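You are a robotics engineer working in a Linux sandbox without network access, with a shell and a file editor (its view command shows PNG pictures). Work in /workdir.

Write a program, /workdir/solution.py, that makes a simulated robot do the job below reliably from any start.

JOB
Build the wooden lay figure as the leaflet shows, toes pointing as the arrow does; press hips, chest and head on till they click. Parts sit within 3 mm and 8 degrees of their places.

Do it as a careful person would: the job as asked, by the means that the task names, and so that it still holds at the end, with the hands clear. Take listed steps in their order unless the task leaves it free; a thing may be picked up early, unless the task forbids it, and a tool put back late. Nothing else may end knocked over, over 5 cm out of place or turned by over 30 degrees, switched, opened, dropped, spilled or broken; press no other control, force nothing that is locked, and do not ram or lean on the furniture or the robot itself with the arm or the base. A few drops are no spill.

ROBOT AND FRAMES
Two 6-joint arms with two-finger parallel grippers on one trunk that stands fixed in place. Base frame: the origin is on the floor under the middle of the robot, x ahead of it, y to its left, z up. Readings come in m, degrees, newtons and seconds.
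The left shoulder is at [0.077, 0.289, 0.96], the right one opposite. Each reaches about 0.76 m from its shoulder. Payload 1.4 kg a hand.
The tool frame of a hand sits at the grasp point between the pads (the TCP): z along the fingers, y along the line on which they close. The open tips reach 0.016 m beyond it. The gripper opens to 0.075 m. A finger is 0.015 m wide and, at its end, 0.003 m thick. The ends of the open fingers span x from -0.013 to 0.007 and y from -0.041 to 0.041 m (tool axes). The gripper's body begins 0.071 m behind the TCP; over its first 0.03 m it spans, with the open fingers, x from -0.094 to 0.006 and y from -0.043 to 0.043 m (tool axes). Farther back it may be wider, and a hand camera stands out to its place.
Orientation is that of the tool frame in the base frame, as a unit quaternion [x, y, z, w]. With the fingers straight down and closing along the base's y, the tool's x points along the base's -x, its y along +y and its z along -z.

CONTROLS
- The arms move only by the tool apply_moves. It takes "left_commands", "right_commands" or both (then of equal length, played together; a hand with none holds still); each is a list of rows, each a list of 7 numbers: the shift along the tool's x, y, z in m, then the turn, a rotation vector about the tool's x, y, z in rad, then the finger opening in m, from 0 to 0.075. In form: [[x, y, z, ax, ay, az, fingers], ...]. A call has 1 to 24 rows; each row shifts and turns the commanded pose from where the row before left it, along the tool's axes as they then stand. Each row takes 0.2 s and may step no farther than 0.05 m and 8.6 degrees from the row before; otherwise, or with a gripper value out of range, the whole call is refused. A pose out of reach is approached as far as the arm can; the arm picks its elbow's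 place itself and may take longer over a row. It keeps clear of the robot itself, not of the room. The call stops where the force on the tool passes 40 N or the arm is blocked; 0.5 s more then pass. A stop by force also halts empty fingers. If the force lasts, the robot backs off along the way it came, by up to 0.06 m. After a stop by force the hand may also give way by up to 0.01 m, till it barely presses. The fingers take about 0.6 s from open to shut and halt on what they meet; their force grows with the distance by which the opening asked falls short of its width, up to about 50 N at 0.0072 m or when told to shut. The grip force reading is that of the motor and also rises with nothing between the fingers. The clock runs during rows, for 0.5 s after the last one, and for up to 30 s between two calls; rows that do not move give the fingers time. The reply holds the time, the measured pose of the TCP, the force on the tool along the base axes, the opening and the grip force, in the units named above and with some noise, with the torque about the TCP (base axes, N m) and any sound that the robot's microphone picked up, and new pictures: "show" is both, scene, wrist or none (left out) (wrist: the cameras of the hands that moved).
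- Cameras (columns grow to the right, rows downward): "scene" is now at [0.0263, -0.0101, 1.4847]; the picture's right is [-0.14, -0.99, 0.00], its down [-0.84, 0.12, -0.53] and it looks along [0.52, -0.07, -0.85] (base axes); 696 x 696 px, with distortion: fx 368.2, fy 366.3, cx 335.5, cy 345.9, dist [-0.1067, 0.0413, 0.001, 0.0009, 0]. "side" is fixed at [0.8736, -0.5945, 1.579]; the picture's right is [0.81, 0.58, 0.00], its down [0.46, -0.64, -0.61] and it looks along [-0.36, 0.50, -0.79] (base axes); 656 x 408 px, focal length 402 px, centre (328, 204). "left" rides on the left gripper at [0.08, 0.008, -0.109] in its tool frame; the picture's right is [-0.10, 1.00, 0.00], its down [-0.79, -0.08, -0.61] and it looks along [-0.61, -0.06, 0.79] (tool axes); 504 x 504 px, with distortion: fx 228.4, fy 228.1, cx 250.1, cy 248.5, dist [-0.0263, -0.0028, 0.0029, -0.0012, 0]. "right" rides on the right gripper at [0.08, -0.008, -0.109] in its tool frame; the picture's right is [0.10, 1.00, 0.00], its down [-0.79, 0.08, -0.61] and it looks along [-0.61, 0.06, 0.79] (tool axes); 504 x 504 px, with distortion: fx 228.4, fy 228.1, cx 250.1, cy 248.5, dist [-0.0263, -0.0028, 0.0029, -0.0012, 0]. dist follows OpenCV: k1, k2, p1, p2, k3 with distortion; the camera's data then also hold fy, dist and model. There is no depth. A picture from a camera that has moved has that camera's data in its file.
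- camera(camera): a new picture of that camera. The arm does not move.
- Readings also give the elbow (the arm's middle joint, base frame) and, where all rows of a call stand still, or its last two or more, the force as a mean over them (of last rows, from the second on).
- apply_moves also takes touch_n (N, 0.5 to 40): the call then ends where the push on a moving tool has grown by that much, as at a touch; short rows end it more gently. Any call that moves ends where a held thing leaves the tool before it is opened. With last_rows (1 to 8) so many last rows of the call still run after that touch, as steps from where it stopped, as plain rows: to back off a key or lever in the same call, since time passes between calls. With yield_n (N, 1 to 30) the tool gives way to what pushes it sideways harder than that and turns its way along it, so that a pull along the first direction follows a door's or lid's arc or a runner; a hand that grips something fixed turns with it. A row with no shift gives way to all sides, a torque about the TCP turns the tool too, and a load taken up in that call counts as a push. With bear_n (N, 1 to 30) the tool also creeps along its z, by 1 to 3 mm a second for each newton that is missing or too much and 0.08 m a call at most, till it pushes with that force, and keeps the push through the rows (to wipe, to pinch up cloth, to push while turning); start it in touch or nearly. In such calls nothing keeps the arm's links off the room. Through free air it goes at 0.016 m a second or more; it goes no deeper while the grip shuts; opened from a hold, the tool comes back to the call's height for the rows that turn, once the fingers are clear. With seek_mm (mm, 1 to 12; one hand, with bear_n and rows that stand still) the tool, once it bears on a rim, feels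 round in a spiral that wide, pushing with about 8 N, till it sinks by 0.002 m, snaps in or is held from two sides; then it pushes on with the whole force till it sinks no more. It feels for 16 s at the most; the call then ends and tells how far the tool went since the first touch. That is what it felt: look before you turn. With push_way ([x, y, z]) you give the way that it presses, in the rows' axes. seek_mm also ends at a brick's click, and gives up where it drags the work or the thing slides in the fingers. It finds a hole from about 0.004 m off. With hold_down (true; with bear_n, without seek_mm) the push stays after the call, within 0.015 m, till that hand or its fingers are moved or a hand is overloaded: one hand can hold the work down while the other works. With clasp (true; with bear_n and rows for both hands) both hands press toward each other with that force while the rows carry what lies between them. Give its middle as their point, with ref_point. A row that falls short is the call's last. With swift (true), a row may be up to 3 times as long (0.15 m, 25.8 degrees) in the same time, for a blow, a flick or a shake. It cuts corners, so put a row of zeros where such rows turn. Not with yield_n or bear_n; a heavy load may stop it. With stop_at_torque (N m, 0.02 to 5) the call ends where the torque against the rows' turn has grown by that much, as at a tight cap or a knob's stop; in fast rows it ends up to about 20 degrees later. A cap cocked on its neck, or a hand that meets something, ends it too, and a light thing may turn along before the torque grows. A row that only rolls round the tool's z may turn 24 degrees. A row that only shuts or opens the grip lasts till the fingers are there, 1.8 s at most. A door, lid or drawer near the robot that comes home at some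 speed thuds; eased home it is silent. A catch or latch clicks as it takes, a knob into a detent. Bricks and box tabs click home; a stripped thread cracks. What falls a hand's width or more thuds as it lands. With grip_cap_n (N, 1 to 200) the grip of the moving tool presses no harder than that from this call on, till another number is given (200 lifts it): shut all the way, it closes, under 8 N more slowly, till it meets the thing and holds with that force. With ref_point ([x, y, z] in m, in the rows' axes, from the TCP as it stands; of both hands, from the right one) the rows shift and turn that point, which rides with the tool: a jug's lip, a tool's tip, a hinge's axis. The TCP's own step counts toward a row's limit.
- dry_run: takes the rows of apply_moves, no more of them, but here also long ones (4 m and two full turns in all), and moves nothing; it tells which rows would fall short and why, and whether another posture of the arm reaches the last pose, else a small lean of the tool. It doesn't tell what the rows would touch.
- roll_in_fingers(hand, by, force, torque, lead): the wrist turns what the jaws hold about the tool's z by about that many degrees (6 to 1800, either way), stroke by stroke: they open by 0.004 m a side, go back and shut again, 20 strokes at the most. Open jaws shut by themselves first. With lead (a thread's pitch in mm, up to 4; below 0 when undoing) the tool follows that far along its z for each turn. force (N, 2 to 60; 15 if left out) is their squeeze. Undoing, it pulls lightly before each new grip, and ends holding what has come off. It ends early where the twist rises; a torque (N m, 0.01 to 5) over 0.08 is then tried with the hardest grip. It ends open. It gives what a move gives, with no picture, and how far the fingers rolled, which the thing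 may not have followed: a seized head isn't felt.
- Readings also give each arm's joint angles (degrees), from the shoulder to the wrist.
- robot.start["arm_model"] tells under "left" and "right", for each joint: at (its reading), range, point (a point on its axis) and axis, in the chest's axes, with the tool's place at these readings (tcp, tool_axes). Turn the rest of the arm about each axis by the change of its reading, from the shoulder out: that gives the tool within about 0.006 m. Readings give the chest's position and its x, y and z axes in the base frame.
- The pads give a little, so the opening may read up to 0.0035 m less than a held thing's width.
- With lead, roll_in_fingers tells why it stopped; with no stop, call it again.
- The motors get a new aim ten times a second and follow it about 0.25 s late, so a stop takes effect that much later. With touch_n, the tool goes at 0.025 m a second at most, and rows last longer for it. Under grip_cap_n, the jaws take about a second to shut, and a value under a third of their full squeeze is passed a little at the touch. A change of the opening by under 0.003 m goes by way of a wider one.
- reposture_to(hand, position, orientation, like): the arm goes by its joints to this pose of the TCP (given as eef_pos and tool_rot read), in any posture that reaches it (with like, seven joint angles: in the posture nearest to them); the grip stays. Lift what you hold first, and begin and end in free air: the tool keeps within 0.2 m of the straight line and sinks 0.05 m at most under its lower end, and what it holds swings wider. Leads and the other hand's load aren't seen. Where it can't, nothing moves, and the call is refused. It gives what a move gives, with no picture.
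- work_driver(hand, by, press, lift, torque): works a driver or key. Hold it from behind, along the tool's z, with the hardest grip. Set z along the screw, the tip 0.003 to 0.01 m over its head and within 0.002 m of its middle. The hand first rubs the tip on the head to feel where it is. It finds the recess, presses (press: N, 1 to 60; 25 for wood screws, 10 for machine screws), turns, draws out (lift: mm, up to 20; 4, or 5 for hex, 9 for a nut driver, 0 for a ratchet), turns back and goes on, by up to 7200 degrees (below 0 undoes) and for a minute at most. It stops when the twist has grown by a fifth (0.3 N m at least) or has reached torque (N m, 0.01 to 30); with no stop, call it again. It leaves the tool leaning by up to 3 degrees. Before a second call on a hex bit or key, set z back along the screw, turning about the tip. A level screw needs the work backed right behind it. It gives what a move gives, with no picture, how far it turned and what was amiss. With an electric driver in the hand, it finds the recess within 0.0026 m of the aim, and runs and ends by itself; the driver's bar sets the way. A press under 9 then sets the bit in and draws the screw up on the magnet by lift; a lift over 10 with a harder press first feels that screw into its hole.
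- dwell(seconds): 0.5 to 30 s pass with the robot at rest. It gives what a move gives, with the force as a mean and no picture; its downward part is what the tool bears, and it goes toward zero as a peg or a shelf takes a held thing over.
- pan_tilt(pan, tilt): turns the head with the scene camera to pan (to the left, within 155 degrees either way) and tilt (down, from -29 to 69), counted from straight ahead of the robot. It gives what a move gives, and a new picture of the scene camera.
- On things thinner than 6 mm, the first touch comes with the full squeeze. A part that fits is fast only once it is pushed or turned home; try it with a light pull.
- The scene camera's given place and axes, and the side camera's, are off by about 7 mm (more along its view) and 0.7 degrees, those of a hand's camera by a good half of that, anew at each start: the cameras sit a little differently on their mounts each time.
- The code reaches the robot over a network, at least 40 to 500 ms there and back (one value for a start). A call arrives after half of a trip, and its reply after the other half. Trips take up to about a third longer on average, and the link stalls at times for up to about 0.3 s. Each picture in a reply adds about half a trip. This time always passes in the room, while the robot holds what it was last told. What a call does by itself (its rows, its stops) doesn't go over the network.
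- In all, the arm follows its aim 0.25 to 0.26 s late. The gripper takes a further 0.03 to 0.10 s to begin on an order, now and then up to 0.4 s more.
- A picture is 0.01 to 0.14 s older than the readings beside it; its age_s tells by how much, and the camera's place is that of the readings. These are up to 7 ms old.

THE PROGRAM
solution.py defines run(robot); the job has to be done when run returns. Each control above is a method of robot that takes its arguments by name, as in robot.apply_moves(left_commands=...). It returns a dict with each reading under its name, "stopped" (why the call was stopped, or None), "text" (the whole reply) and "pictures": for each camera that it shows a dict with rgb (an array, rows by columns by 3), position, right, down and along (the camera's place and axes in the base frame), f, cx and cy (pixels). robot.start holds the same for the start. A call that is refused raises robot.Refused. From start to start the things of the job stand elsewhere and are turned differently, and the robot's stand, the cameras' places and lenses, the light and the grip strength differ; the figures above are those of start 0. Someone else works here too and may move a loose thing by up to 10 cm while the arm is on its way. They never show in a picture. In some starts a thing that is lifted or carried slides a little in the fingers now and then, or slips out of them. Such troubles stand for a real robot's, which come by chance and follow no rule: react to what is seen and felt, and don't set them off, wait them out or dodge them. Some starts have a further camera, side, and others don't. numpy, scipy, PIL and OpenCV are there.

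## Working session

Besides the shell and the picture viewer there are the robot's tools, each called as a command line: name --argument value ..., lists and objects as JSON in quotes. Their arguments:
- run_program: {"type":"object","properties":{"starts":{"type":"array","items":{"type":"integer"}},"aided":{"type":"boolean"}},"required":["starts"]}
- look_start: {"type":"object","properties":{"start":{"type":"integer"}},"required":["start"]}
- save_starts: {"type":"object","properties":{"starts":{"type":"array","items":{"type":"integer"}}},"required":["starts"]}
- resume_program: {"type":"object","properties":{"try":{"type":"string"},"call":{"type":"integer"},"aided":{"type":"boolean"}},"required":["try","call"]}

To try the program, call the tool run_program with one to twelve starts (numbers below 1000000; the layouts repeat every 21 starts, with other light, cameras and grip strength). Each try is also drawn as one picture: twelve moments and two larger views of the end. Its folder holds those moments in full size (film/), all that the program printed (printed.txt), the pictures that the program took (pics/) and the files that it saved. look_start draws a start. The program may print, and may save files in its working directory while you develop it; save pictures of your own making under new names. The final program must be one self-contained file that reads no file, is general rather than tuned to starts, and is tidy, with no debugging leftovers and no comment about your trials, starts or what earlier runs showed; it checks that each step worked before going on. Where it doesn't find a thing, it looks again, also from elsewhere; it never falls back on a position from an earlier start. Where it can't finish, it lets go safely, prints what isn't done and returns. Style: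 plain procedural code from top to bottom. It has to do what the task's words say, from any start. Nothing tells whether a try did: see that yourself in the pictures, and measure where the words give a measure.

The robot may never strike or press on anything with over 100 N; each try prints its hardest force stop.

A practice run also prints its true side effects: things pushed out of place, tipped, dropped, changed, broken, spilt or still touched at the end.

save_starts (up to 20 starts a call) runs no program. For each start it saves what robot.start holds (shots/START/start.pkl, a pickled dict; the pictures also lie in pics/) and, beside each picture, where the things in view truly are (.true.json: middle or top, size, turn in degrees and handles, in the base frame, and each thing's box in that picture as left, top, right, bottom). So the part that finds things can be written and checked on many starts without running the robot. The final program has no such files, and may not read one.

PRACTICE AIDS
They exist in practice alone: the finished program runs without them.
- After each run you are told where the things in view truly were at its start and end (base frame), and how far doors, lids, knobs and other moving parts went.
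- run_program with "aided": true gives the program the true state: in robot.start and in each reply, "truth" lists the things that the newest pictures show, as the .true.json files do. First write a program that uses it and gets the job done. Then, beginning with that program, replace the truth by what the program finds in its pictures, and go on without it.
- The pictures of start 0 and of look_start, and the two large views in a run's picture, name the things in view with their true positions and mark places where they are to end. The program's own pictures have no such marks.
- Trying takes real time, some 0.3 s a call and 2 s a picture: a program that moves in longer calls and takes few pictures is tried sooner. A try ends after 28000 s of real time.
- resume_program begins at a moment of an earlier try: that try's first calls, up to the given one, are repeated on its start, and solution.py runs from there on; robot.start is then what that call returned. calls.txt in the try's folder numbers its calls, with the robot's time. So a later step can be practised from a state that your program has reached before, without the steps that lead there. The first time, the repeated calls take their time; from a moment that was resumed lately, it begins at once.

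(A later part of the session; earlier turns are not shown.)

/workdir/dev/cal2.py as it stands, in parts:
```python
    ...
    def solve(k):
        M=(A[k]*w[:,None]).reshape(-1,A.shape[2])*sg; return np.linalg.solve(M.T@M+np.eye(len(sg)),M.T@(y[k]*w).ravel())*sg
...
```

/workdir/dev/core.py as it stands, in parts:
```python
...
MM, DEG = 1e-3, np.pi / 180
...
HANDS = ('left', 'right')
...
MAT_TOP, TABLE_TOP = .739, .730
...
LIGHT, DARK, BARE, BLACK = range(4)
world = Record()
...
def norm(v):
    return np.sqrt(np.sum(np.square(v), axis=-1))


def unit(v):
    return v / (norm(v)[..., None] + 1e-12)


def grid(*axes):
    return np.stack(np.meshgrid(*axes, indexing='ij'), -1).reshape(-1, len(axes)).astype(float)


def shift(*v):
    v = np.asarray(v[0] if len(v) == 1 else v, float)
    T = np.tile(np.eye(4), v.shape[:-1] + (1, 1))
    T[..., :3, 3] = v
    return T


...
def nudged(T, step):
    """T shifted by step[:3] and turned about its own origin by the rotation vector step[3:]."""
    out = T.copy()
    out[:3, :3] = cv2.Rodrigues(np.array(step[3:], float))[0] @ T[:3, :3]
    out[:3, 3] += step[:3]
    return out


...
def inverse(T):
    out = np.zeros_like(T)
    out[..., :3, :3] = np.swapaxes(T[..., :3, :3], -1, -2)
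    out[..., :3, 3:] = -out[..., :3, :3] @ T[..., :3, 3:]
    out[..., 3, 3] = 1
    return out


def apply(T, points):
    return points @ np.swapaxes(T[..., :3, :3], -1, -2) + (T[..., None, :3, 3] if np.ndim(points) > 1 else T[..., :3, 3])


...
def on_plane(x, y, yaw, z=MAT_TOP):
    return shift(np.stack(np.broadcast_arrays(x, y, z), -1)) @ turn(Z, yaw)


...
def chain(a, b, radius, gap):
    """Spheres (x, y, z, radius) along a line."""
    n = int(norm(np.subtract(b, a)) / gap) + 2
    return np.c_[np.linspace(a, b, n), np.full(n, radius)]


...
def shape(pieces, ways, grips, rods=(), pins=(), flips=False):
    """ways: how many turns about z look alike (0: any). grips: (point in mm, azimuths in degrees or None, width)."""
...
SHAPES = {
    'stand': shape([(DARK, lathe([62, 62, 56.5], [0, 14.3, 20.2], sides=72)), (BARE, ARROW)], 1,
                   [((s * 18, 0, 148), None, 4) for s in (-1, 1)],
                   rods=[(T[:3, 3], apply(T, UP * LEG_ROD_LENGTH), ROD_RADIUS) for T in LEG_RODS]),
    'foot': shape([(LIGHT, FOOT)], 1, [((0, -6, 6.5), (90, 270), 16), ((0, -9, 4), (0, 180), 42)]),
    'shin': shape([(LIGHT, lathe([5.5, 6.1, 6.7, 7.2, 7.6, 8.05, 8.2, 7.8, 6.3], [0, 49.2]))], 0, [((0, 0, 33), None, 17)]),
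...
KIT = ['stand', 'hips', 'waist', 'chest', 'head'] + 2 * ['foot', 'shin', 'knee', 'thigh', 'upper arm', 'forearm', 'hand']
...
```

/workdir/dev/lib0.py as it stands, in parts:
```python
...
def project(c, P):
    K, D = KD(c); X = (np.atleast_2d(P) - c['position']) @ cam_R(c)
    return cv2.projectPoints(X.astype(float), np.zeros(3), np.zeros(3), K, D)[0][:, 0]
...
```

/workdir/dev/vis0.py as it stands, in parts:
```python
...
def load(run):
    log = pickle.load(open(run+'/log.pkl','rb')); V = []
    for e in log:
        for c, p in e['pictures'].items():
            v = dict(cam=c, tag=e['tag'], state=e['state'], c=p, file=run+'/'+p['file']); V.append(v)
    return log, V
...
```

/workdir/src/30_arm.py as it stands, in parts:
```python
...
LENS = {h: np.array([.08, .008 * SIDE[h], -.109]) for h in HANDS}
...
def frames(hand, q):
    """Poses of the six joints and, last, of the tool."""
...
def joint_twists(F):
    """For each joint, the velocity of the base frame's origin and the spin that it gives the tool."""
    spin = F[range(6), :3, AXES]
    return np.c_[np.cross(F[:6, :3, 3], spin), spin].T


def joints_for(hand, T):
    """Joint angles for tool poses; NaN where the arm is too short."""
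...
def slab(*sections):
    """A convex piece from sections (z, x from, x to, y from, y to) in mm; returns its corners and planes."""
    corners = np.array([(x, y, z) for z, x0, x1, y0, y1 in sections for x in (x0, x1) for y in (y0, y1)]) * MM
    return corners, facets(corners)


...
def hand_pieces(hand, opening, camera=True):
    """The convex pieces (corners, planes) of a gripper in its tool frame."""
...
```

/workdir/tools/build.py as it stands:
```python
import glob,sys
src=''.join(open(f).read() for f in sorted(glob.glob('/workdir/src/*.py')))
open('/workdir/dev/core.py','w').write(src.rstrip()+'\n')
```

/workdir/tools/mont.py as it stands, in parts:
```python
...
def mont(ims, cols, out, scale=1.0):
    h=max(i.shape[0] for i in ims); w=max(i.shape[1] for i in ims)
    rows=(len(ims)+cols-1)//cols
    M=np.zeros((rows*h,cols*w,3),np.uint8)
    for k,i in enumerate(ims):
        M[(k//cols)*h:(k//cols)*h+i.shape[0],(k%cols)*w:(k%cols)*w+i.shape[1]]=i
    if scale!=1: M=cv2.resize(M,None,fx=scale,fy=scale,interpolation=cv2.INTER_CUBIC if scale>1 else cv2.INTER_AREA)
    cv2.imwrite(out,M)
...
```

```bash
cd /workdir/src && cat >> 30_arm.py <<'E'

ARM_PIECES = [(1, slab((-40, -42, 42, -50, 50), (300, -42, 42, -50, 50))),
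              (2, slab((-40, -60, 40, -42, 42), (30, -100, 40, -42, 42), (280, -95, -25, -42, 42))),
              (3, slab((-35, -40, 50, -45, 45), (112, -40, 50, -45, 45)))]


def arm_spheres(hand, q, opening):
    """An arm as coarse spheres, for the other arm to keep clear of."""
    F = frames(hand, q)
    side = [[(-.001, s * opening / 2, .008, .01), (-.009, s * (opening / 2 + .006), -.012, .017),
             (-.018, s * (opening / 2 + .01), -.04, .03), (-.016, s * .035, -.078, .035), (-.07, s * .035, -.078, .035)]
            for s in (-1, 1)]
    local = [(1, chain((0, 0, 0), (0, 0, .264), .06, .06)), (2, chain((-.03, 0, .02), (-.06, 0, .245), .055, .05)),
             (3, chain((0, 0, 0), (0, 0, .074), .055, .08)), (6, chain((-.044, 0, -.1), (-.044, 0, -.16), .04, .04)),
             (6, chain(LENS[hand], (0, 0, -.165), .022, .04)), (6, np.vstack(side))]
    return np.vstack([np.c_[apply(F[i], s[:, :3]), s[:, 3]] for i, s in local])

E
cat > 40_filter.py <<'E'

# ---------------------------------------------------------------------------------------------------- the estimate
# The state holds six joint offsets, six joint plays and the camera's mount for each arm, the head camera's mount,
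# and a small step for each thing, counted in the axes of what carries it: the room, a hand or another thing.

OFFSETS, PLAYS, MOUNTS = {'left': 0, 'right': 18}, {'left': 6, 'right': 24}, {'left': 12, 'right': 30, 'scene': 36}
PLAY = np.array([.15, .15, .15, .25, .25, .25]) * DEG


def six(at):
    return slice(at, at + 6)


def spread(mm, degrees):
    return np.r_[np.ones(3) * mm * MM, np.ones(3) * degrees * DEG]


def start_estimate():
    arm = np.r_[np.array([1.2, 1.2, 1.2, 2.5, 2.5, 3]) * DEG, PLAY, spread(4, .45)]
    world.P = np.diag(np.r_[arm, arm, spread(7, .7)] ** 2)
    world.x = np.zeros(len(world.P))
    world.things = [new_thing(kind) for kind in KIT]


def new_thing(kind):
    world.x, world.P = np.pad(world.x, (0, 6)), np.pad(world.P, (0, 6))
    return Record(kind=kind, shape=SHAPES.get(kind), at=len(world.x) - 6, parent=None, T=np.eye(4), state='lost')


def true_joints(hand, joints=None):
    return (joints or world.joints)[hand] + world.x[six(OFFSETS[hand])] + world.x[six(PLAYS[hand])]


def pose(body, joints=None):
    """Pose of the room (None), a hand (its name) or a thing."""
    if body is None:
        return np.eye(4)
    if isinstance(body, str):
        return frames(body, true_joints(body, joints))[-1]
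    return pose(body.parent, joints) @ nudged(body.T, world.x[six(body.at)])


def carried(J, at, axes, origin):
    """Adds to a Jacobian the six states that shift and turn a body along given axes."""
    J[:, six(at)] = np.block([[axes, np.cross(origin, axes.T).T], [np.zeros((3, 3)), axes]])
    return J


def jacobian(body, joints):
    """How the body's twist depends on the state."""
    if body is None or isinstance(body, str):
        J = np.zeros((6, len(world.x)))
        if body:
            J[:, six(OFFSETS[body])] = J[:, six(PLAYS[body])] = joint_twists(frames(body, true_joints(body, joints)))
        return J
    return carried(jacobian(body.parent, joints), body.at, pose(body.parent, joints)[:3, :3], pose(body, joints)[:3, 3])


def anchor(thing, state, parent, T, sigma):
    """Starts a thing's estimate afresh at the pose T."""
    thing.state, thing.parent, thing.T = state, parent, inverse(pose(parent)) @ T
    s = six(thing.at)
    world.x[s] = world.P[s] = world.P[:, s] = 0
    loosen(thing, sigma)


def loosen(thing, sigma):
    world.P[six(thing.at), six(thing.at)] += np.diag(sigma ** 2)


def age_play(hand, travel):
    """What is known of an arm's play fades as its joints travel."""
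    keep = np.exp(-norm(travel) / (25 * DEG)) * (.7 + .3 * np.exp(-abs(travel) / DEG))
    s = six(PLAYS[hand])
    world.x[s] *= keep
    world.P[s] *= keep[:, None]
    world.P[:, s] *= keep
    world.P[s, s] += np.diag((1 - keep ** 2) * PLAY ** 2)


def present():
    return [t for t in world.things if t.state != 'lost']


def place_camera(view):
    """Sets the view's camera pose, its Jacobian and the pieces that may hide things, from the state."""
    hand = view.camera if view.camera in HANDS else None
    carrier = pose(hand, view.joints)
    view.T = carrier @ nudged(world.mount[hand] if hand else view.given, world.x[six(MOUNTS[view.camera])])
    view.J = carried(jacobian(hand, view.joints), MOUNTS[view.camera], carrier[:3, :3], view.T[:3, 3])
    view.screens = [(world.leaflet, LEAFLET)] if world.leaflet is not None else []
    for h in HANDS:
        F = frames(h, true_joints(h, view.joints))
        view.screens += [(F[-1], piece) for piece in hand_pieces(h, view.opening[h], h != hand)]
        view.screens += [(F[i], piece) for i, piece in ARM_PIECES if h != hand]


def fuse(views, sense, rounds):
    """Iterated Kalman update. sense(view, round) yields, piece by piece, what carries the piece, its points,
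    the picture directions in which they were measured, the offsets found, their weights and the piece's common error."""
    start, identity = world.x.copy(), np.eye(len(world.x))
    for k in range(rounds):
        H, g = np.zeros_like(world.P), np.zeros_like(world.x)
        for view in views:
            place_camera(view)
            for relative, points, normals, offsets, weights, common in sense(view, k):
                A = np.c_[pixel_rates(view, points, normals), offsets]
                B = np.c_[normals, np.ones(len(points))] * common
                AB = (A.T * weights) @ B
                M = (A.T * weights) @ A - AB @ np.linalg.solve((B.T * weights) @ B + np.eye(3), AB.T)
                H += relative.T @ M[:6, :6] @ relative
                g += relative.T @ M[:6, 6]
        gain = np.linalg.solve(identity + world.P @ H, world.P)
        world.x = start + gain @ (g + H @ (world.x - start))
    world.P = (gain + gain.T) / 2
    for view in views:
        place_camera(view)

E
cat > 50_measure.py <<'E'

# ---------------------------------------------------------------------------------------------------- pictures

LEAFLET = slab((0, -4, 8, -215, 215), (285, 96, 108, -215, 215))
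FINGERTIP = np.array([(0, 0, 16), (0, 1.5, 16), (2.5, 0, 4), (2.5, 5.5, 4), (-8, 0, 4)]) * MM
EDGE_COLOURS = np.array([[1, 1, 0], [0, -2, .3], [-1, 1, 0]])
EDGE_SHRINK = .4


def camera_pose(picture):
    T = shift(picture['position'])
    T[:3, :3] = Rotation.from_matrix(np.array([picture['right'], picture['down'], picture['along']]).T).as_matrix()
    return T


def new_view(camera, picture):
    view = Record(camera=camera, rgb=np.ascontiguousarray(picture['rgb'], np.uint8), given=camera_pose(picture),
                  focal=np.array([picture['f'], picture.get('fy', picture['f'])]),
                  centre=np.array([picture['cx'], picture['cy']]), warp=np.array(picture.get('dist', np.zeros(5)), float),
                  joints=dict(world.joints), opening=dict(world.opening))
    place_camera(view)
    return view


def project(view, points):
    local = (points - view.T[:3, 3]) @ view.T[:3, :3]
    x, y = (local[:, :2] / np.maximum(local[:, 2:], 1e-3)).T
    k1, k2, p1, p2 = view.warp[:4]
    r2 = np.minimum(x * x + y * y, 3)
    g = 1 + k1 * r2 + k2 * r2 * r2
    bent = np.stack([x * g + 2 * p1 * x * y + p2 * (r2 + 2 * x * x), y * g + p1 * (r2 + 2 * y * y) + 2 * p2 * x * y], 1)
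    return bent * view.focal + view.centre, local[:, 2]


def to_level(view, pixels, z):
    """Where the rays of these pixels meet a level plane, at 2 m at the farthest."""
    K = np.array([[view.focal[0], 0, view.centre[0]], [0, view.focal[1], view.centre[1]], [0, 0, 1]])
    flat = cv2.undistortPoints(np.array(pixels, float).reshape(-1, 1, 2), K, view.warp)[:, 0]
    rays = unit(np.c_[flat, np.ones(len(flat))]) @ view.T[:3, :3].T
    drop = view.T[Z, 3] - z
    return view.T[:3, 3] + rays * (drop / np.maximum(-rays[:, Z], drop / 2))[:, None]


def pixel_rates(view, points, normals):
    """Pixels that each point travels along its normal for a twist of its body against the camera."""
    local = (points - view.T[:3, 3]) @ view.T[:3, :3]
    n = normals * view.focal / local[:, 2:]
    rate = np.c_[n, -(n * local[:, :2]).sum(1) / local[:, 2]] @ view.T[:3, :3].T
    return np.c_[rate, np.cross(points, rate)]


def sample(image, pixels):
    flat = pixels.reshape(-1, 2).astype(np.float32)
    rows = np.pad(flat, ((0, -len(flat) % 1024), (0, 0))).reshape(-1, 1024, 2)
    values = cv2.remap(image, rows, None, cv2.INTER_LINEAR, borderMode=cv2.BORDER_REPLICATE)
    return values.reshape(-1, *image.shape[2:])[:len(flat)].reshape(pixels.shape[:-1] + image.shape[2:]).astype(np.float32)


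def in_picture(view, pixels, border=4):
    return ((pixels > border) & (pixels < np.array(view.rgb.shape[1::-1]) - 1 - border)).all(-1)


def screened(eye, points, screens, margin):
    """Which points lie behind one of the convex pieces, seen from the eye."""
    out = np.zeros(len(points), bool)
    rays = (points - eye).T.astype(np.float32)
    for T, (_, planes) in screens:
        normals = planes[:, :3] @ T[:3, :3].T
        start = (normals @ (eye - T[:3, 3]) + planes[:, 3] - margin).astype(np.float32)
        rate = normals.astype(np.float32) @ rays
        facing = start > 0
        if facing.any():
            enter = (start[facing, None] / np.maximum(-rate[facing], 1e-9)).max(0)
            out |= (enter < 1) & (start[~facing, None] + np.minimum(enter, 1) * rate[~facing] <= 0).all(0)
    return out


def visible(view, points, margin=1.5 * MM):
    pixels, depth = project(view, points)
    ok = in_picture(view, pixels) & (depth > .02)
    ok[ok] = ~screened(view.T[:3, 3], points[ok], view.screens, margin)
    return ok


def balance(views):
    """Takes each camera's colour cast from the grey mat in front of the robot."""
    points = grid(np.arange(.4, .65, .005), np.arange(-.2, .2, .005), [MAT_TOP])
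    for camera in {v.camera for v in views}:
        colours = np.vstack([sample(v.rgb, project(v, points[visible(v, points, .01)])[0]) for v in views if v.camera == camera])
        if len(colours) > 100:
            world.tint[camera] = np.median((colours[:, 1:2] + 3) / (colours + 3), axis=0)


def tones(view, blur=.7):
    """Logarithms of the red, green and blue of a picture, without its colour cast."""
    return np.log(cv2.GaussianBlur((view.rgb + np.float32(3)) * world.tint[view.camera].astype(np.float32), (0, 0), blur))


def classify(view):
    """Gives the view a map of how much each pixel looks like light wood, dark wood, no wood and black."""
    r, g, b = cv2.split(tones(view))
    wood = np.clip((r - b - .14) / .22, 0, 1) * np.clip((r - g) / .06, 0, 1)
    dark = np.clip((r - 2 * g + b + .1) / .11, 0, 1)
    black = np.clip((np.median(g[:len(g) // 2:4, ::4]) - g - .15) / .35, 0, 1)
    view.material = (255 * cv2.merge([wood * (1 - dark / 2), wood * (1 + dark) / 2, 1 - wood, black])).astype(np.uint8)
    return view


def outline(view, points):
    """Evenly spaced points on the outline of a convex piece, or None if it is not in the picture."""
    pixels, depth = project(view, points)
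    if depth.min() < .015 or not in_picture(view, pixels).any():
        return None
    a = cv2.convexHull(pixels.astype(np.float32), returnPoints=False)[:, 0]
    b = np.roll(a, -1)
    sides = pixels[b] - pixels[a]
    lengths = norm(sides) + 1e-9
    normals = sides[:, ::-1] * [1, -1] / lengths[:, None]
    ends = np.cumsum(lengths)
    count = int(np.clip(ends[-1] / 2.5, 10, 70))
    along = (np.arange(count) + .5) * ends[-1] / count
    k = np.searchsorted(ends, along)
    part = (ends[k] - along) / lengths[k]
    part = (part / depth[a[k]] / (part / depth[a[k]] + (1 - part) / depth[b[k]]))[:, None]
    rim = points[a[k]] * part + points[b[k]] * (1 - part)
    return Record(points=rim, pixels=project(view, rim)[0], normals=normals[k], hull=pixels[a],
                  lines=np.c_[normals, -(normals * pixels[a]).sum(1)])


def find_edges(view, pixels, normals, reach, material):
    """Offsets along the normals at which the material ends, and which of them are plain to see."""
    t = np.arange(-2 * int(reach + 3.5), 2 * int(reach + 3.5) + 1) / 2
    spots = pixels[:, None] + normals[:, None] * t[:, None]
    colour = sample(view.rgb, spots) * world.tint[view.camera] @ EDGE_COLOURS
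    made = sample(view.material, spots)[..., material] / 255
    inside, outside = (made[:, :-12] + made[:, 2:-10]) / 2, (made[:, 10:-2] + made[:, 12:]) / 2
    contrast = (colour[:, 1:-11] + colour[:, 3:-9] - colour[:, 9:-3] - colour[:, 11:-1]) / 2
    slope = np.maximum(((colour[:, 5:-7] - colour[:, 7:-5]) * contrast).sum(2), 0)
    score = slope ** .35 * inside * np.maximum(inside - outside + .08, 0) * (1 - .4 * (t[6:-6] / (reach + 1)) ** 2)
    row, k = np.arange(len(pixels)), score.argmax(1)
    near = k[:, None] + np.arange(2, 11)
    step = colour[row[:, None], near - 1] - colour[row[:, None], near + 1]
    weight = np.maximum((step * contrast[row, k][:, None]).sum(2), 0) ** 2
    plain = (inside[row, k] > .5) & (inside[row, k] - outside[row, k] > .2) & (norm(contrast[row, k]) > 8)
    return (weight * t[near]).sum(1) / (weight.sum(1) + 1e-6) + EDGE_SHRINK, plain


def find_rod(view, pixels, normals, half_width, reach):
    """Offsets of the straight ridge that a rod makes near these pixels."""
    wing = int(round(2 * half_width + 3))
    n = int(2 * reach)
    t = np.arange(-n - wing, n + wing + 1) / 2
    spots = pixels[:, None, None] + normals[:, None, None] * t[:, None, None] \
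        + (normals[:, ::-1] * [1, -1])[:, None, None] * np.arange(-3, 4, 1.5)[:, None]
    across = np.lib.stride_tricks.sliding_window_view(sample(view.rgb, spots).mean(2), 2 * wing + 1, axis=1)
    left, right = across[..., :1], across[..., -1:]
    core = max(wing - 4, 1)
    score = norm(np.moveaxis(across[..., wing - core:wing + core + 1] - (left + right) / 2, 2, 3)).mean(2) \
        - .6 * norm((left - right)[..., 0])
    row = np.arange(len(pixels))
    ends = grid(np.arange(2 * n + 1), np.arange(2 * n + 1))
    lines = np.round(np.linspace(ends[:, 0], ends[:, 1], len(pixels), axis=1)).astype(int)
    k = lines[(np.clip(score, 0, 40)[row, lines].mean(1) * (1 - .3 * (norm(ends - n) / (n + 1)) ** 2)).argmax()]
    ground = left + (right - left) * np.linspace(0, 1, 2 * wing + 1)
    weight = norm(np.swapaxes((across - ground)[row, k], 1, 2))
    weight = np.minimum(weight, .7 * weight.max(1, keepdims=True)) ** 2
    return (k - n) / 2 + weight @ np.arange(-wing, wing + 1) / 2 / (weight.sum(1) + 1e-6), score[row, k] > 9


def features(view):
    """The outlines and rods that the view should show, each with the points that nothing hides."""
    found = []
    for thing in present():
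        T = pose(thing, view.joints)
        for material, points in thing.shape.pieces:
            piece = outline(view, apply(T, points))
            if piece:
                piece.thing, piece.material, piece.solid = thing, material, material != BARE
                piece.ceiling = T[Z, 3] + thing.shape.height - MM if thing.kind == 'stand' else np.inf
                found.append(piece)
        for a, b, radius in thing.shape.rods:
            ends, depth = project(view, apply(T, np.array([a, b])))
            count = int(min(norm(ends[1] - ends[0]) / 8, 20))
            if count > 1 and depth.min() > .02:
                points = apply(T, np.linspace(a, b, 2 * count + 1)[1::2])
                pixels = project(view, points)[0]
                found.append(Record(thing=thing, material=None, solid=False, points=points, pixels=pixels,
                                    normals=unit(np.gradient(pixels, axis=0))[:, ::-1] * [1, -1],
                                    half_width=radius * view.focal[0] / depth.mean()))
    if not found:
        return []
    points, pixels = np.vstack([f.points for f in found]), np.vstack([f.pixels for f in found])
    owner = np.repeat(np.arange(len(found)), [len(f.points) for f in found])
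    clear = visible(view, points)
    for i, piece in enumerate(found):
        if piece.solid:
            near = clear & (owner != i) & (points[:, Z] < piece.ceiling) \
                & ((pixels > piece.hull.min(0) - 3) & (pixels < piece.hull.max(0) + 3)).all(1)
            clear[near] = (pixels[near] @ piece.lines[:, :2].T + piece.lines[:, 2]).max(1) > 2.5
    for i, f in enumerate(found):
        f.points, f.pixels, f.normals = (a[clear[owner == i]] for a in (f.points, f.pixels, f.normals))
    return [f for f in found if len(f.points) > 2]


def fingertips(view):
    """The outlines of the camera's own fingertips, which tell where the camera sits on the hand."""
    found = []
    for s in (-1, 1):
        T = pose(view.camera, view.joints) @ shift(0, s * view.opening[view.camera] / 2, 0)
        tip = outline(view, apply(T, FINGERTIP * [1, s, 1]))
        keep = apply(inverse(T), tip.points)[:, Z] > FINGERTIP[:, Z].min() + MM
        found.append(Record(thing=view.camera, material=BLACK, points=tip.points[keep], pixels=tip.pixels[keep],
                            normals=tip.normals[keep]))
    return found


def fit_outlines(views, with_fingertips=False, rounds=5):
    """Updates the estimate from the views, and notes in each how much of every thing it showed and how well it fitted."""
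    def sense(view, k):
        view.shown, view.fitted = np.zeros((2, len(world.x)))
        for f in features(view) + (fingertips(view) if with_fingertips else []):
            relative = jacobian(f.thing, view.joints) - view.J
            rates = pixel_rates(view, f.points, f.normals) @ relative
            doubt = np.sqrt(((rates @ world.P) * rates).sum(1).mean())
            reach = max(2., min(2.5 * doubt, 14) * .55 ** k)
            if f.material is None:
                offsets, plain = find_rod(view, f.pixels, f.normals, f.half_width, reach)
            else:
                offsets, plain = find_edges(view, f.pixels, f.normals, reach, f.material)
            if f.material in (LIGHT, DARK):
                view.shown[f.thing.at] += len(plain)
                view.fitted[f.thing.at] += (plain & (abs(offsets) < 1.2)).sum()
            if plain.sum() > max(2, .25 * len(plain)):
                weights = plain / (1 + (3 * offsets / reach) ** 2) / (.2 * reach) ** 2 / np.sqrt(max(1, plain.sum() / 6))
                yield relative, f.points, f.normals, offsets, weights, np.array([.2, .2, .3 * (f.material is not None)])
    fuse(views, sense, rounds)


def support(thing, views):
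    """How many outline points of the thing the views showed, and the share of them that fitted."""
    shown = sum(v.shown[thing.at] for v in views)
    return shown, sum(v.fitted[thing.at] for v in views) / max(shown, 1)

E
cd /workdir; python tools/build.py; cat > dev/off.py <<'E'
# offline helpers for old logs
import sys; sys.path.insert(0,'/workdir/dev'); sys.path.insert(0,'/workdir/tools')
import core; from core import *; from mont import mont, crop
import pickle, time
cv2.setNumThreads(1)
np.set_printoptions(precision=2, suppress=True, linewidth=200)
KIND={'figure stand':'stand','waist ball':'waist','wooden foot':'foot','wooden shin':'shin','knee ball':'knee','wooden thigh':'thigh','wooden upper arm':'upper arm','wooden forearm':'forearm','wooden hand':'hand'}
def readpose(r,h):
    T=shift(r[h+'_eef_pos']); T[:3,:3]=Rotation.from_quat(r[h+'_tool_rot']).as_matrix(); return T
def setstate(r):
    for h in HANDS:
        q=joints_for(h,readpose(r,h))
        if h in world.joints: age_play(h,q-world.joints[h])
        world.joints[h]=q; world.opening[h]=r[h+'_opening']
def begin(run):
    log=pickle.load(open(run+'/log.pkl','rb')); start_estimate(); world.joints={}; world.opening={}; world.leaflet=None
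    world.tint={c:np.ones(3) for c in MOUNTS}; world.mount={h:inverse(readpose(log[0],h))@camera_pose(log[0]['pictures'][h]) for h in HANDS}
    E=[dict(cam=c,tag=e['tag'],state=e['state'],c=p,file=run+'/'+p['file']) for e in log for c,p in e['pictures'].items() if c!='side']
    return log,E
def mk(e):
    setstate(e['state']); v=new_view(e['cam'],dict(e['c'],rgb=cv2.imread(e['file'])[...,::-1])); v.file=e['file']; return v
def truth_pose(t):
    k=KIND[t['name']]; T=on_plane(t['centre'][0],t['centre'][1],t['yaw']*DEG,t['foot_top_z'][0])
    return k,T@shift(0,.009,0) if k=='foot' else T
def draw(v,k=1.5,screens=False,things=True,gamma=.7):
    im=cv2.resize((255*(v.rgb[...,::-1]/255.)**gamma).astype(np.uint8),None,fx=k,fy=k,interpolation=cv2.INTER_CUBIC)
    P=lambda uv:np.round(((np.clip(uv,-3000,3000)+.5)*k-.5)*16).astype(np.int32)
    if things:
        for f in features(v):
            for p in P(f.pixels): cv2.circle(im,tuple(int(a) for a in p),10,(0,255,0) if f.material is not None else (255,0,255),-1,cv2.LINE_AA,4)
    if screens:
        for T,(c,pl) in v.screens:
            uv,z=project(v,apply(T,c))
            if z.min()>.01: cv2.polylines(im,[cv2.convexHull(P(uv))],True,(0,255,255),1,cv2.LINE_AA,4)
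    return im[::-1,::-1].copy() if v.camera!='scene' else im
def calib0():
    import lib0
    log,E=begin('runs/004_start0'); used=set()
    for k,T in [truth_pose(t) for t in log[0]['truth']]+[('hips',on_plane(.4422,-.1827,89.6*DEG)),('head',on_plane(.5386,-.4206,0)),('chest',on_plane(.541,-.4947,15.5*DEG))]:
        t=[t for t in world.things if t.kind==k and t.state=='lost'][0]; anchor(t,'loose',None,T,spread([.4,.4,.1],[.1,.1,.5]))
    for h in HANDS: s=six(OFFSETS[h]); world.x[s]=lib0.OFF[h]; world.P[s,s]=np.eye(6)*(.4*DEG)**2
    E=[e for e in E if e['tag']=='cal']; balance([mk(e) for e in E[::3]]); V=[]
    for e in E:
        v=classify(mk(e)); fit_outlines([v],FING); V.append(v)
    return V
FING=False
E
cat > dev/t1.py <<'E'
from off import *
t=time.time(); V=calib0(); print(time.time()-t,world.tint)
for h in HANDS: print(h,world.x[six(OFFSETS[h])]/DEG,world.x[six(MOUNTS[h])]*[1e3,1e3,1e3,57,57,57],np.sqrt(np.diag(world.P)[six(MOUNTS[h])])*1e3)
print([(round(v.fitted.sum()/v.shown.sum(),2)) for v in V])
log=pickle.load(open('runs/006_start0/log.pkl','rb')); run='runs/006_start0'
E=[dict(cam=c,tag=e['tag'],state=e['state'],c=p,file=run+'/'+p['file']) for e in log for c,p in e['pictures'].items() if c!='side']
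ims=[]
for e in [e for e in E if e['tag']=='gr' and e['cam']=='left']:
    v=classify(mk(e)); fit_outlines([v]); ims.append(draw(v,1.6,True)[60:600,200:806])
ims.append(draw(mk(E[0]),.87,True)[:540])
mont(ims,3,'view/a.png',.9)
E
OMP_NUM_THREADS=1 python dev/t1.py
```

```text
5.652059555053711 {'left': array([0.93, 1.  , 1.05], dtype=float32), 'right': array([0.95, 1.  , 1.02], dtype=float32), 'scene': array([1., 1., 1.])}
left [ 0.12  1.65 -1.28  2.15 -0.07  3.47] [ 2.43  0.73 -1.52 -0.36  0.66 -0.08] [0.37 0.72 0.75 1.51 1.46 5.21]
right [ 0.43 -1.08  1.83 -2.62  0.35  1.15] [-5.64 -3.36  3.65  0.16  0.21  0.23] [0.45 0.7  0.77 1.64 1.61 5.22]
[np.float64(1.0), np.float64(0.99), np.float64(1.0), np.float64(1.0), np.float64(1.0), np.float64(1.0), np.float64(0.99), np.float64(0.98), np.float64(0.99), np.float64(0.99), np.float64(0.98), np.float64(0.95), np.float64(0.97), np.float64(0.97), np.float64(1.0), np.float64(1.0), np.float64(1.0), np.float64(1.0), np.float64(0.99), np.float64(0.99), np.float64(0.98), np.float64(0.98), np.float64(0.99), np.float64(0.99), np.float64(1.0), np.float64(0.99), np.float64(0.99), np.float64(0.99), np.float64(1.0), np.float64(0.98), np.float64(0.99), np.float64(0.99)]
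```

View /workdir/view/a.png

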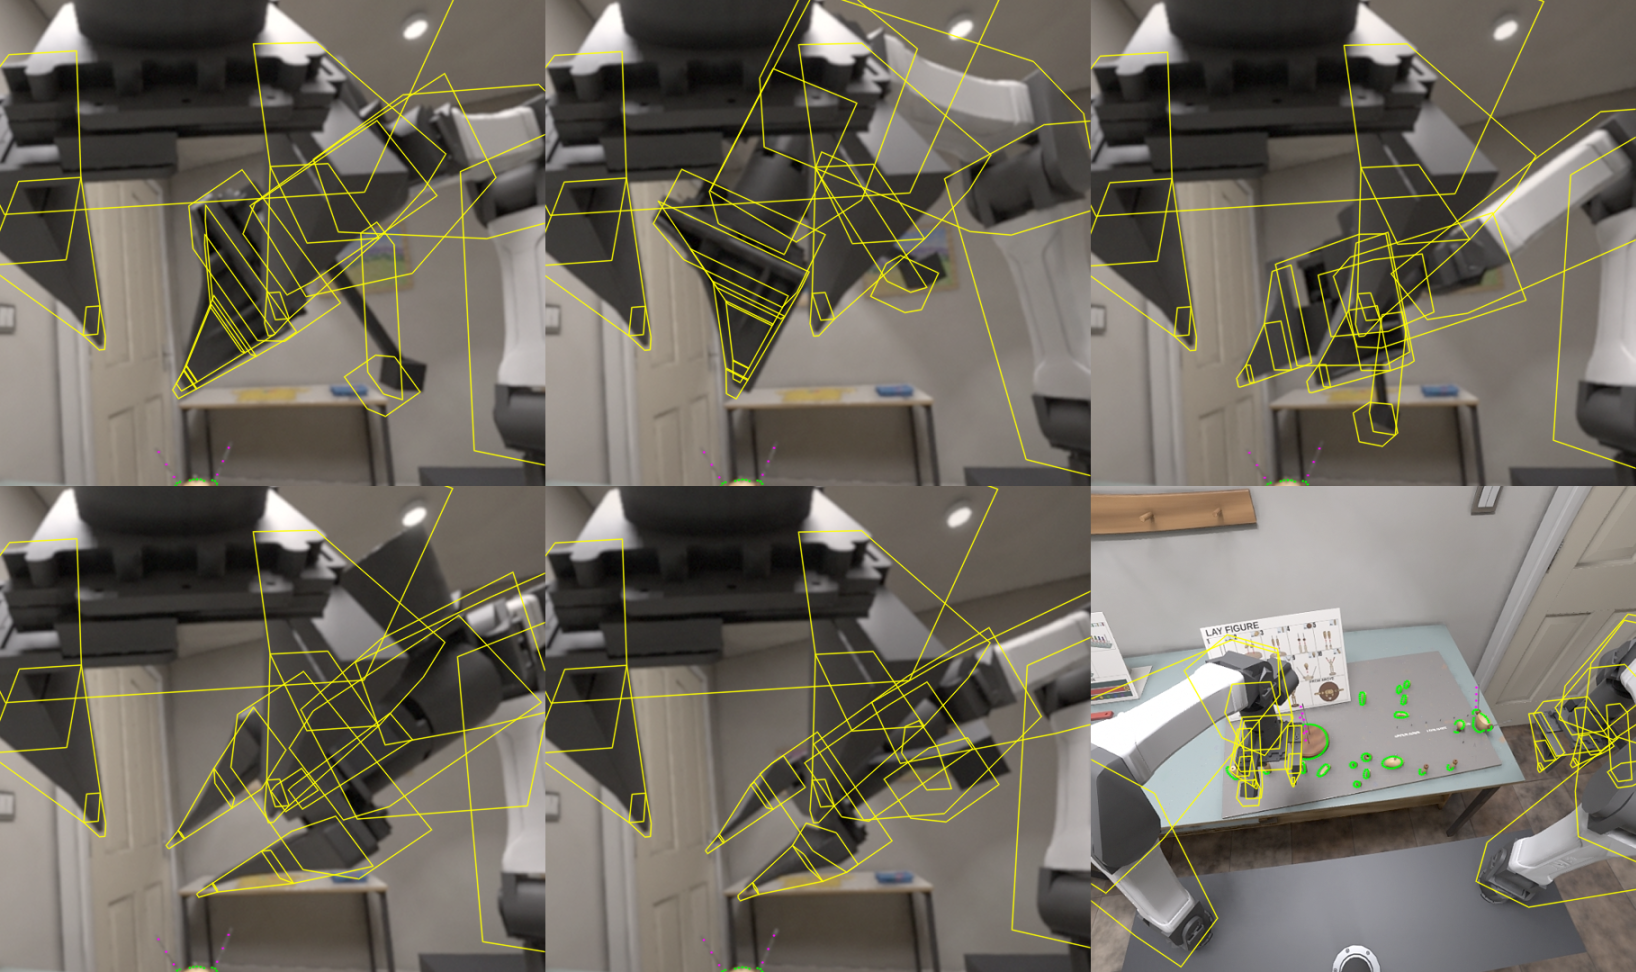

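```bash
cd /workdir; ls; ls src dev tools runs; cat src/10_head.py src/20_parts.py
```

```text
dev
pics
runs
shots
solution.py
src
start0
tools
view
dev:
__pycache__
cal0.pkl
cal1.py
cal2.py
cal3.py
col1.py
core.py
fit1.pkl
fit1.py
fit1v.py
fit2.py
fr1.py
kin.py
lib0.py
off.py
rect1.py
t1.py
vis0.py

runs:
002_start0
003_start0
004_start0
004_start13
004_start4
005_start0
006_start0

src:
10_head.py
20_parts.py
30_arm.py
40_filter.py
50_measure.py

tools:
build.py
mont.py
"""Builds the wooden lay figure on its stand.

One Kalman filter holds the errors of the arms and cameras and the pose of every part, and is fed with the
outlines of the parts in the pictures. One hand threads a part while the other hand's camera watches from the side.
Poses are 4x4 matrices in the base frame; lengths are in metres, angles in radians, unless a name says otherwise.
"""
from types import SimpleNamespace as Record

import cv2
import numpy as np
from scipy.optimize import linear_sum_assignment
from scipy.spatial import ConvexHull
from scipy.spatial.transform import Rotation

MM, DEG = 1e-3, np.pi / 180
X, Y, Z = 0, 1, 2
UP = np.array([0., 0., 1.])
HANDS = ('left', 'right')
OTHER = {'left': 'right', 'right': 'left'}
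SIDE = {'left': 1, 'right': -1}
MAT_TOP, TABLE_TOP = .739, .730
MAT_SIZE = np.array([.556, .832])
LIGHT, DARK, BARE, BLACK = range(4)

world = Record()


class Setback(Exception):
    """A step did not work; the caller looks at the scene again and goes on from what it finds."""


# ---------------------------------------------------------------------------------------------------- geometry

def norm(v):
    return np.sqrt(np.sum(np.square(v), axis=-1))


def unit(v):
    return v / (norm(v)[..., None] + 1e-12)


def grid(*axes):
    return np.stack(np.meshgrid(*axes, indexing='ij'), -1).reshape(-1, len(axes)).astype(float)


def shift(*v):
    v = np.asarray(v[0] if len(v) == 1 else v, float)
    T = np.tile(np.eye(4), v.shape[:-1] + (1, 1))
    T[..., :3, 3] = v
    return T


def turn(axis, angle):
    i, j = (axis + 1) % 3, (axis + 2) % 3
    T = np.tile(np.eye(4), np.shape(angle) + (1, 1))
    T[..., i, i] = T[..., j, j] = np.cos(angle)
    T[..., j, i] = np.sin(angle)
    T[..., i, j] = -T[..., j, i]
    return T


def nudged(T, step):
    """T shifted by step[:3] and turned about its own origin by the rotation vector step[3:]."""
    out = T.copy()
    out[:3, :3] = cv2.Rodrigues(np.array(step[3:], float))[0] @ T[:3, :3]
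    out[:3, 3] += step[:3]
    return out


def difference(A, B):
    """The step that nudges B into A."""
    return np.r_[A[:3, 3] - B[:3, 3], Rotation.from_matrix(A[:3, :3] @ B[:3, :3].T).as_rotvec()]


def inverse(T):
    out = np.zeros_like(T)
    out[..., :3, :3] = np.swapaxes(T[..., :3, :3], -1, -2)
    out[..., :3, 3:] = -out[..., :3, :3] @ T[..., :3, 3:]
    out[..., 3, 3] = 1
    return out


def apply(T, points):
    return points @ np.swapaxes(T[..., :3, :3], -1, -2) + (T[..., None, :3, 3] if np.ndim(points) > 1 else T[..., :3, 3])


def heading(v):
    return np.arctan2(v[..., Y], v[..., X])


def wrap(angle, period=2 * np.pi):
    return (angle + period / 2) % period - period / 2


def on_plane(x, y, yaw, z=MAT_TOP):
    return shift(np.stack(np.broadcast_arrays(x, y, z), -1)) @ turn(Z, yaw)


def facets(points):
    """Planes (outward normal, offset) of the convex hull, bevelled by its bounding box."""
    box = np.c_[np.r_[np.eye(3), -np.eye(3)], np.r_[-points.max(0), points.min(0)]]
    return np.unique(np.round(np.r_[ConvexHull(points).equations, box], 5), axis=0)


def chain(a, b, radius, gap):
    """Spheres (x, y, z, radius) along a line."""
    n = int(norm(np.subtract(b, a)) / gap) + 2
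    return np.c_[np.linspace(a, b, n), np.full(n, radius)]


# ---------------------------------------------------------------------------------------------------- the parts
# Each part's frame has its origin at the mouth of its bore and z along the bore. The figure faces -y.

def lathe(radii, heights, squash=1., sides=24):
    """Vertices of a turned piece. Millimetres in, metres out; a pair of heights is spread evenly."""
    z = np.linspace(*heights, len(radii)) if len(heights) == 2 else heights
    a = np.arange(sides) * 2 * np.pi / sides
    return np.array([(r * np.cos(t), r * np.sin(t) * squash, h) for r, h in zip(radii, z) for t in a]) * MM


def ball(centre, radius):
    a = np.linspace(.15, np.pi - .15, 11)
    return lathe(radius * np.sin(a), -radius * np.cos(a)) + centre


def spheres_in(points):
    """A few spheres that fill a convex piece to within 2 mm of its surface."""
    planes = facets(points)
    step = max(1.5 * MM, np.ptp(points, axis=0).max() / 30)
    cells = grid(*[(a + b) / 2 + step * np.arange(-n, n + 1) for a, b in zip(points.min(0), points.max(0))
                   for n in [int((b - a) / 2 / step)]])
    depth = -np.max([cells @ p[:3] + p[3] for p in planes], axis=0)
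    inner = np.c_[cells, depth][depth > .55 * depth.max()]
    skin = np.r_[cells[(depth > 0) & (depth < step)], points[::3]]
    covers = np.array([norm(skin - s[:3]) < s[3] + 2 * MM for s in inner])
    chosen = []
    while covers.sum(1).max() > len(skin) / 300:
        chosen.append(covers.sum(1).argmax())
        covers = covers[:, ~covers[chosen[-1]]]
    return inner[chosen] + [0, 0, 0, .5 * MM]


def shape(pieces, ways, grips, rods=(), pins=(), flips=False):
    """ways: how many turns about z look alike (0: any). grips: (point in mm, azimuths in degrees or None, width)."""
    points = np.vstack([p for _, p in pieces])
    spheres = [spheres_in(p) for m, p in pieces if m != BARE]
    spheres += [chain(a, b, r, 2 * r) for a, b, r in list(rods) + list(pins)]
    return Record(pieces=pieces, ways=ways, grips=grips, rods=rods, flips=flips, points=points,
                  spheres=np.vstack(spheres), height=points[:, Z].max(), middle=(points.min(0) + points.max(0)) / 2)


FOOT_SECTIONS = [(12, 3.5, 3.2, 7), (8, 6.4, 5.4, 12.5), (1, 7.3, 6.5, 13), (-6, 7.8, 6.2, 13), (-12, 8.1, 7, 10.8),
                 (-18, 8.3, 8.1, 7.8), (-24, 6.4, 5.6, 6.6), (-30, 3.6, 3.6, 4.8)]
FOOT = np.array([(s * w, y, z) for y, low, high, top in FOOT_SECTIONS for s in (-1, 1)
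                 for w, z in ((low, 0), (low, top / 2), (high, top))]) * MM
ARROW = np.array([(-11.5, -36.5, 20), (11.5, -36.5, 20), (0, -52.5, 20)]) * MM
LEG_RODS = [shift(s * .018, 0, .020) for s in (-1, 1)]
ARM_RODS = [shift(s * .0329, 0, .043) @ turn(Y, s * 28 * DEG) for s in (-1, 1)]
LEG_ROD_LENGTH, ARM_ROD_LENGTH, ROD_RADIUS = .143, .097, .002
CROSSWISE = (0, 90, 180, 270)

SHAPES = {
    'stand': shape([(DARK, lathe([62, 62, 56.5], [0, 14.3, 20.2], sides=72)), (BARE, ARROW)], 1,
                   [((s * 18, 0, 148), None, 4) for s in (-1, 1)],
                   rods=[(T[:3, 3], apply(T, UP * LEG_ROD_LENGTH), ROD_RADIUS) for T in LEG_RODS]),
    'foot': shape([(LIGHT, FOOT)], 1, [((0, -6, 6.5), (90, 270), 16), ((0, -9, 4), (0, 180), 42)]),
    'shin': shape([(LIGHT, lathe([5.5, 6.1, 6.7, 7.2, 7.6, 8.05, 8.2, 7.8, 6.3], [0, 49.2]))], 0, [((0, 0, 33), None, 17)]),
    'knee': shape([(DARK, lathe([5.2, 6.6, 7.6, 8.1, 8.3, 8.1, 7.6, 6.6, 5.2], [0, 14]))], 0, [((0, 0, 7), None, 17)],
                  flips=True),
    'thigh': shape([(LIGHT, lathe([6.6, 7.6, 8.6, 9.4, 10, 10.5, 10.5, 9.9, 8.3], [0, 54.2]))], 0, [((0, 0, 36), None, 22)]),
    'hips': shape([(LIGHT, lathe([23.7, 26.8, 29.5, 29.8, 29.6, 28, 25, 21.8, 10.5], [0, 30], .55, 40))], 2,
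                  [((0, 0, 45), CROSSWISE, 6), ((0, 0, 14), (0, 180), 33)], pins=[(UP * .03, UP * .054, .0035)]),
    'waist': shape([(DARK, lathe([8.7, 10.6, 11.8, 12.5, 12.8, 12.5, 11.8, 10.6, 8.7], [0, 13.7]))], 0,
                   [((0, 0, 7), None, 26)], flips=True),
    'chest': shape([(LIGHT, lathe([18.3, 21, 24.5, 27, 28.5, 28.8, 27.3, 14.3], [0, 7.7, 15.4, 23, 30.7, 38.4, 46, 53.3], .6, 40))]
                   + [(DARK, ball(T[:3, 3], 9.4)) for T in ARM_RODS], 2, [((0, 0, 60), None, 5)],
                   rods=[(apply(T, UP * .009), apply(T, UP * ARM_ROD_LENGTH), ROD_RADIUS) for T in ARM_RODS],
                   pins=[(UP * .053, UP * .062, .0025)]),
    'head': shape([(LIGHT, lathe([6, 8.8, 10.8, 12.6, 13.6, 13.3, 11.3, 8.1, 4.2],
                                 [13, 14.5, 18, 23.3, 29.6, 35.8, 41.1, 44.7, 46])),
                   (DARK, lathe([7.5, 6.4], [0, 14]))], 0, [((0, 0, 31), None, 27)]),
    'upper arm': shape([(LIGHT, lathe([6.2, 7.2, 7.8, 7.85, 7.85, 7.65, 7.3, 6.8, 6.3], [0, 31.3])),
                        (DARK, lathe([4.9, 6.7, 7.1, 6.7, 5.2], [31.3, 42]))], 0,
                       [((0, 0, 18), None, 16), ((0, 0, 36.5), None, 14)]),
    'forearm': shape([(LIGHT, lathe([5.7, 6.6, 6.8, 6.7, 6.4, 6, 5.7, 5.2, 4.7], [0, 35.2]))], 0,
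                     [((0, 0, 17), None, 13), ((0, 0, 29), None, 11)]),
    'hand': shape([(LIGHT, lathe([5.4, 6.5, 7.9, 8.5, 8.9, 8.6, 8.05, 6.7, 3.2], [0, 29.2], .75))], 2,
                  [((0, 0, 16), (90, 270), 18), ((0, 0, 16), (0, 180), 13)]),
}
KIT = ['stand', 'hips', 'waist', 'chest', 'head'] + 2 * ['foot', 'shin', 'knee', 'thigh', 'upper arm', 'forearm', 'hand']
```

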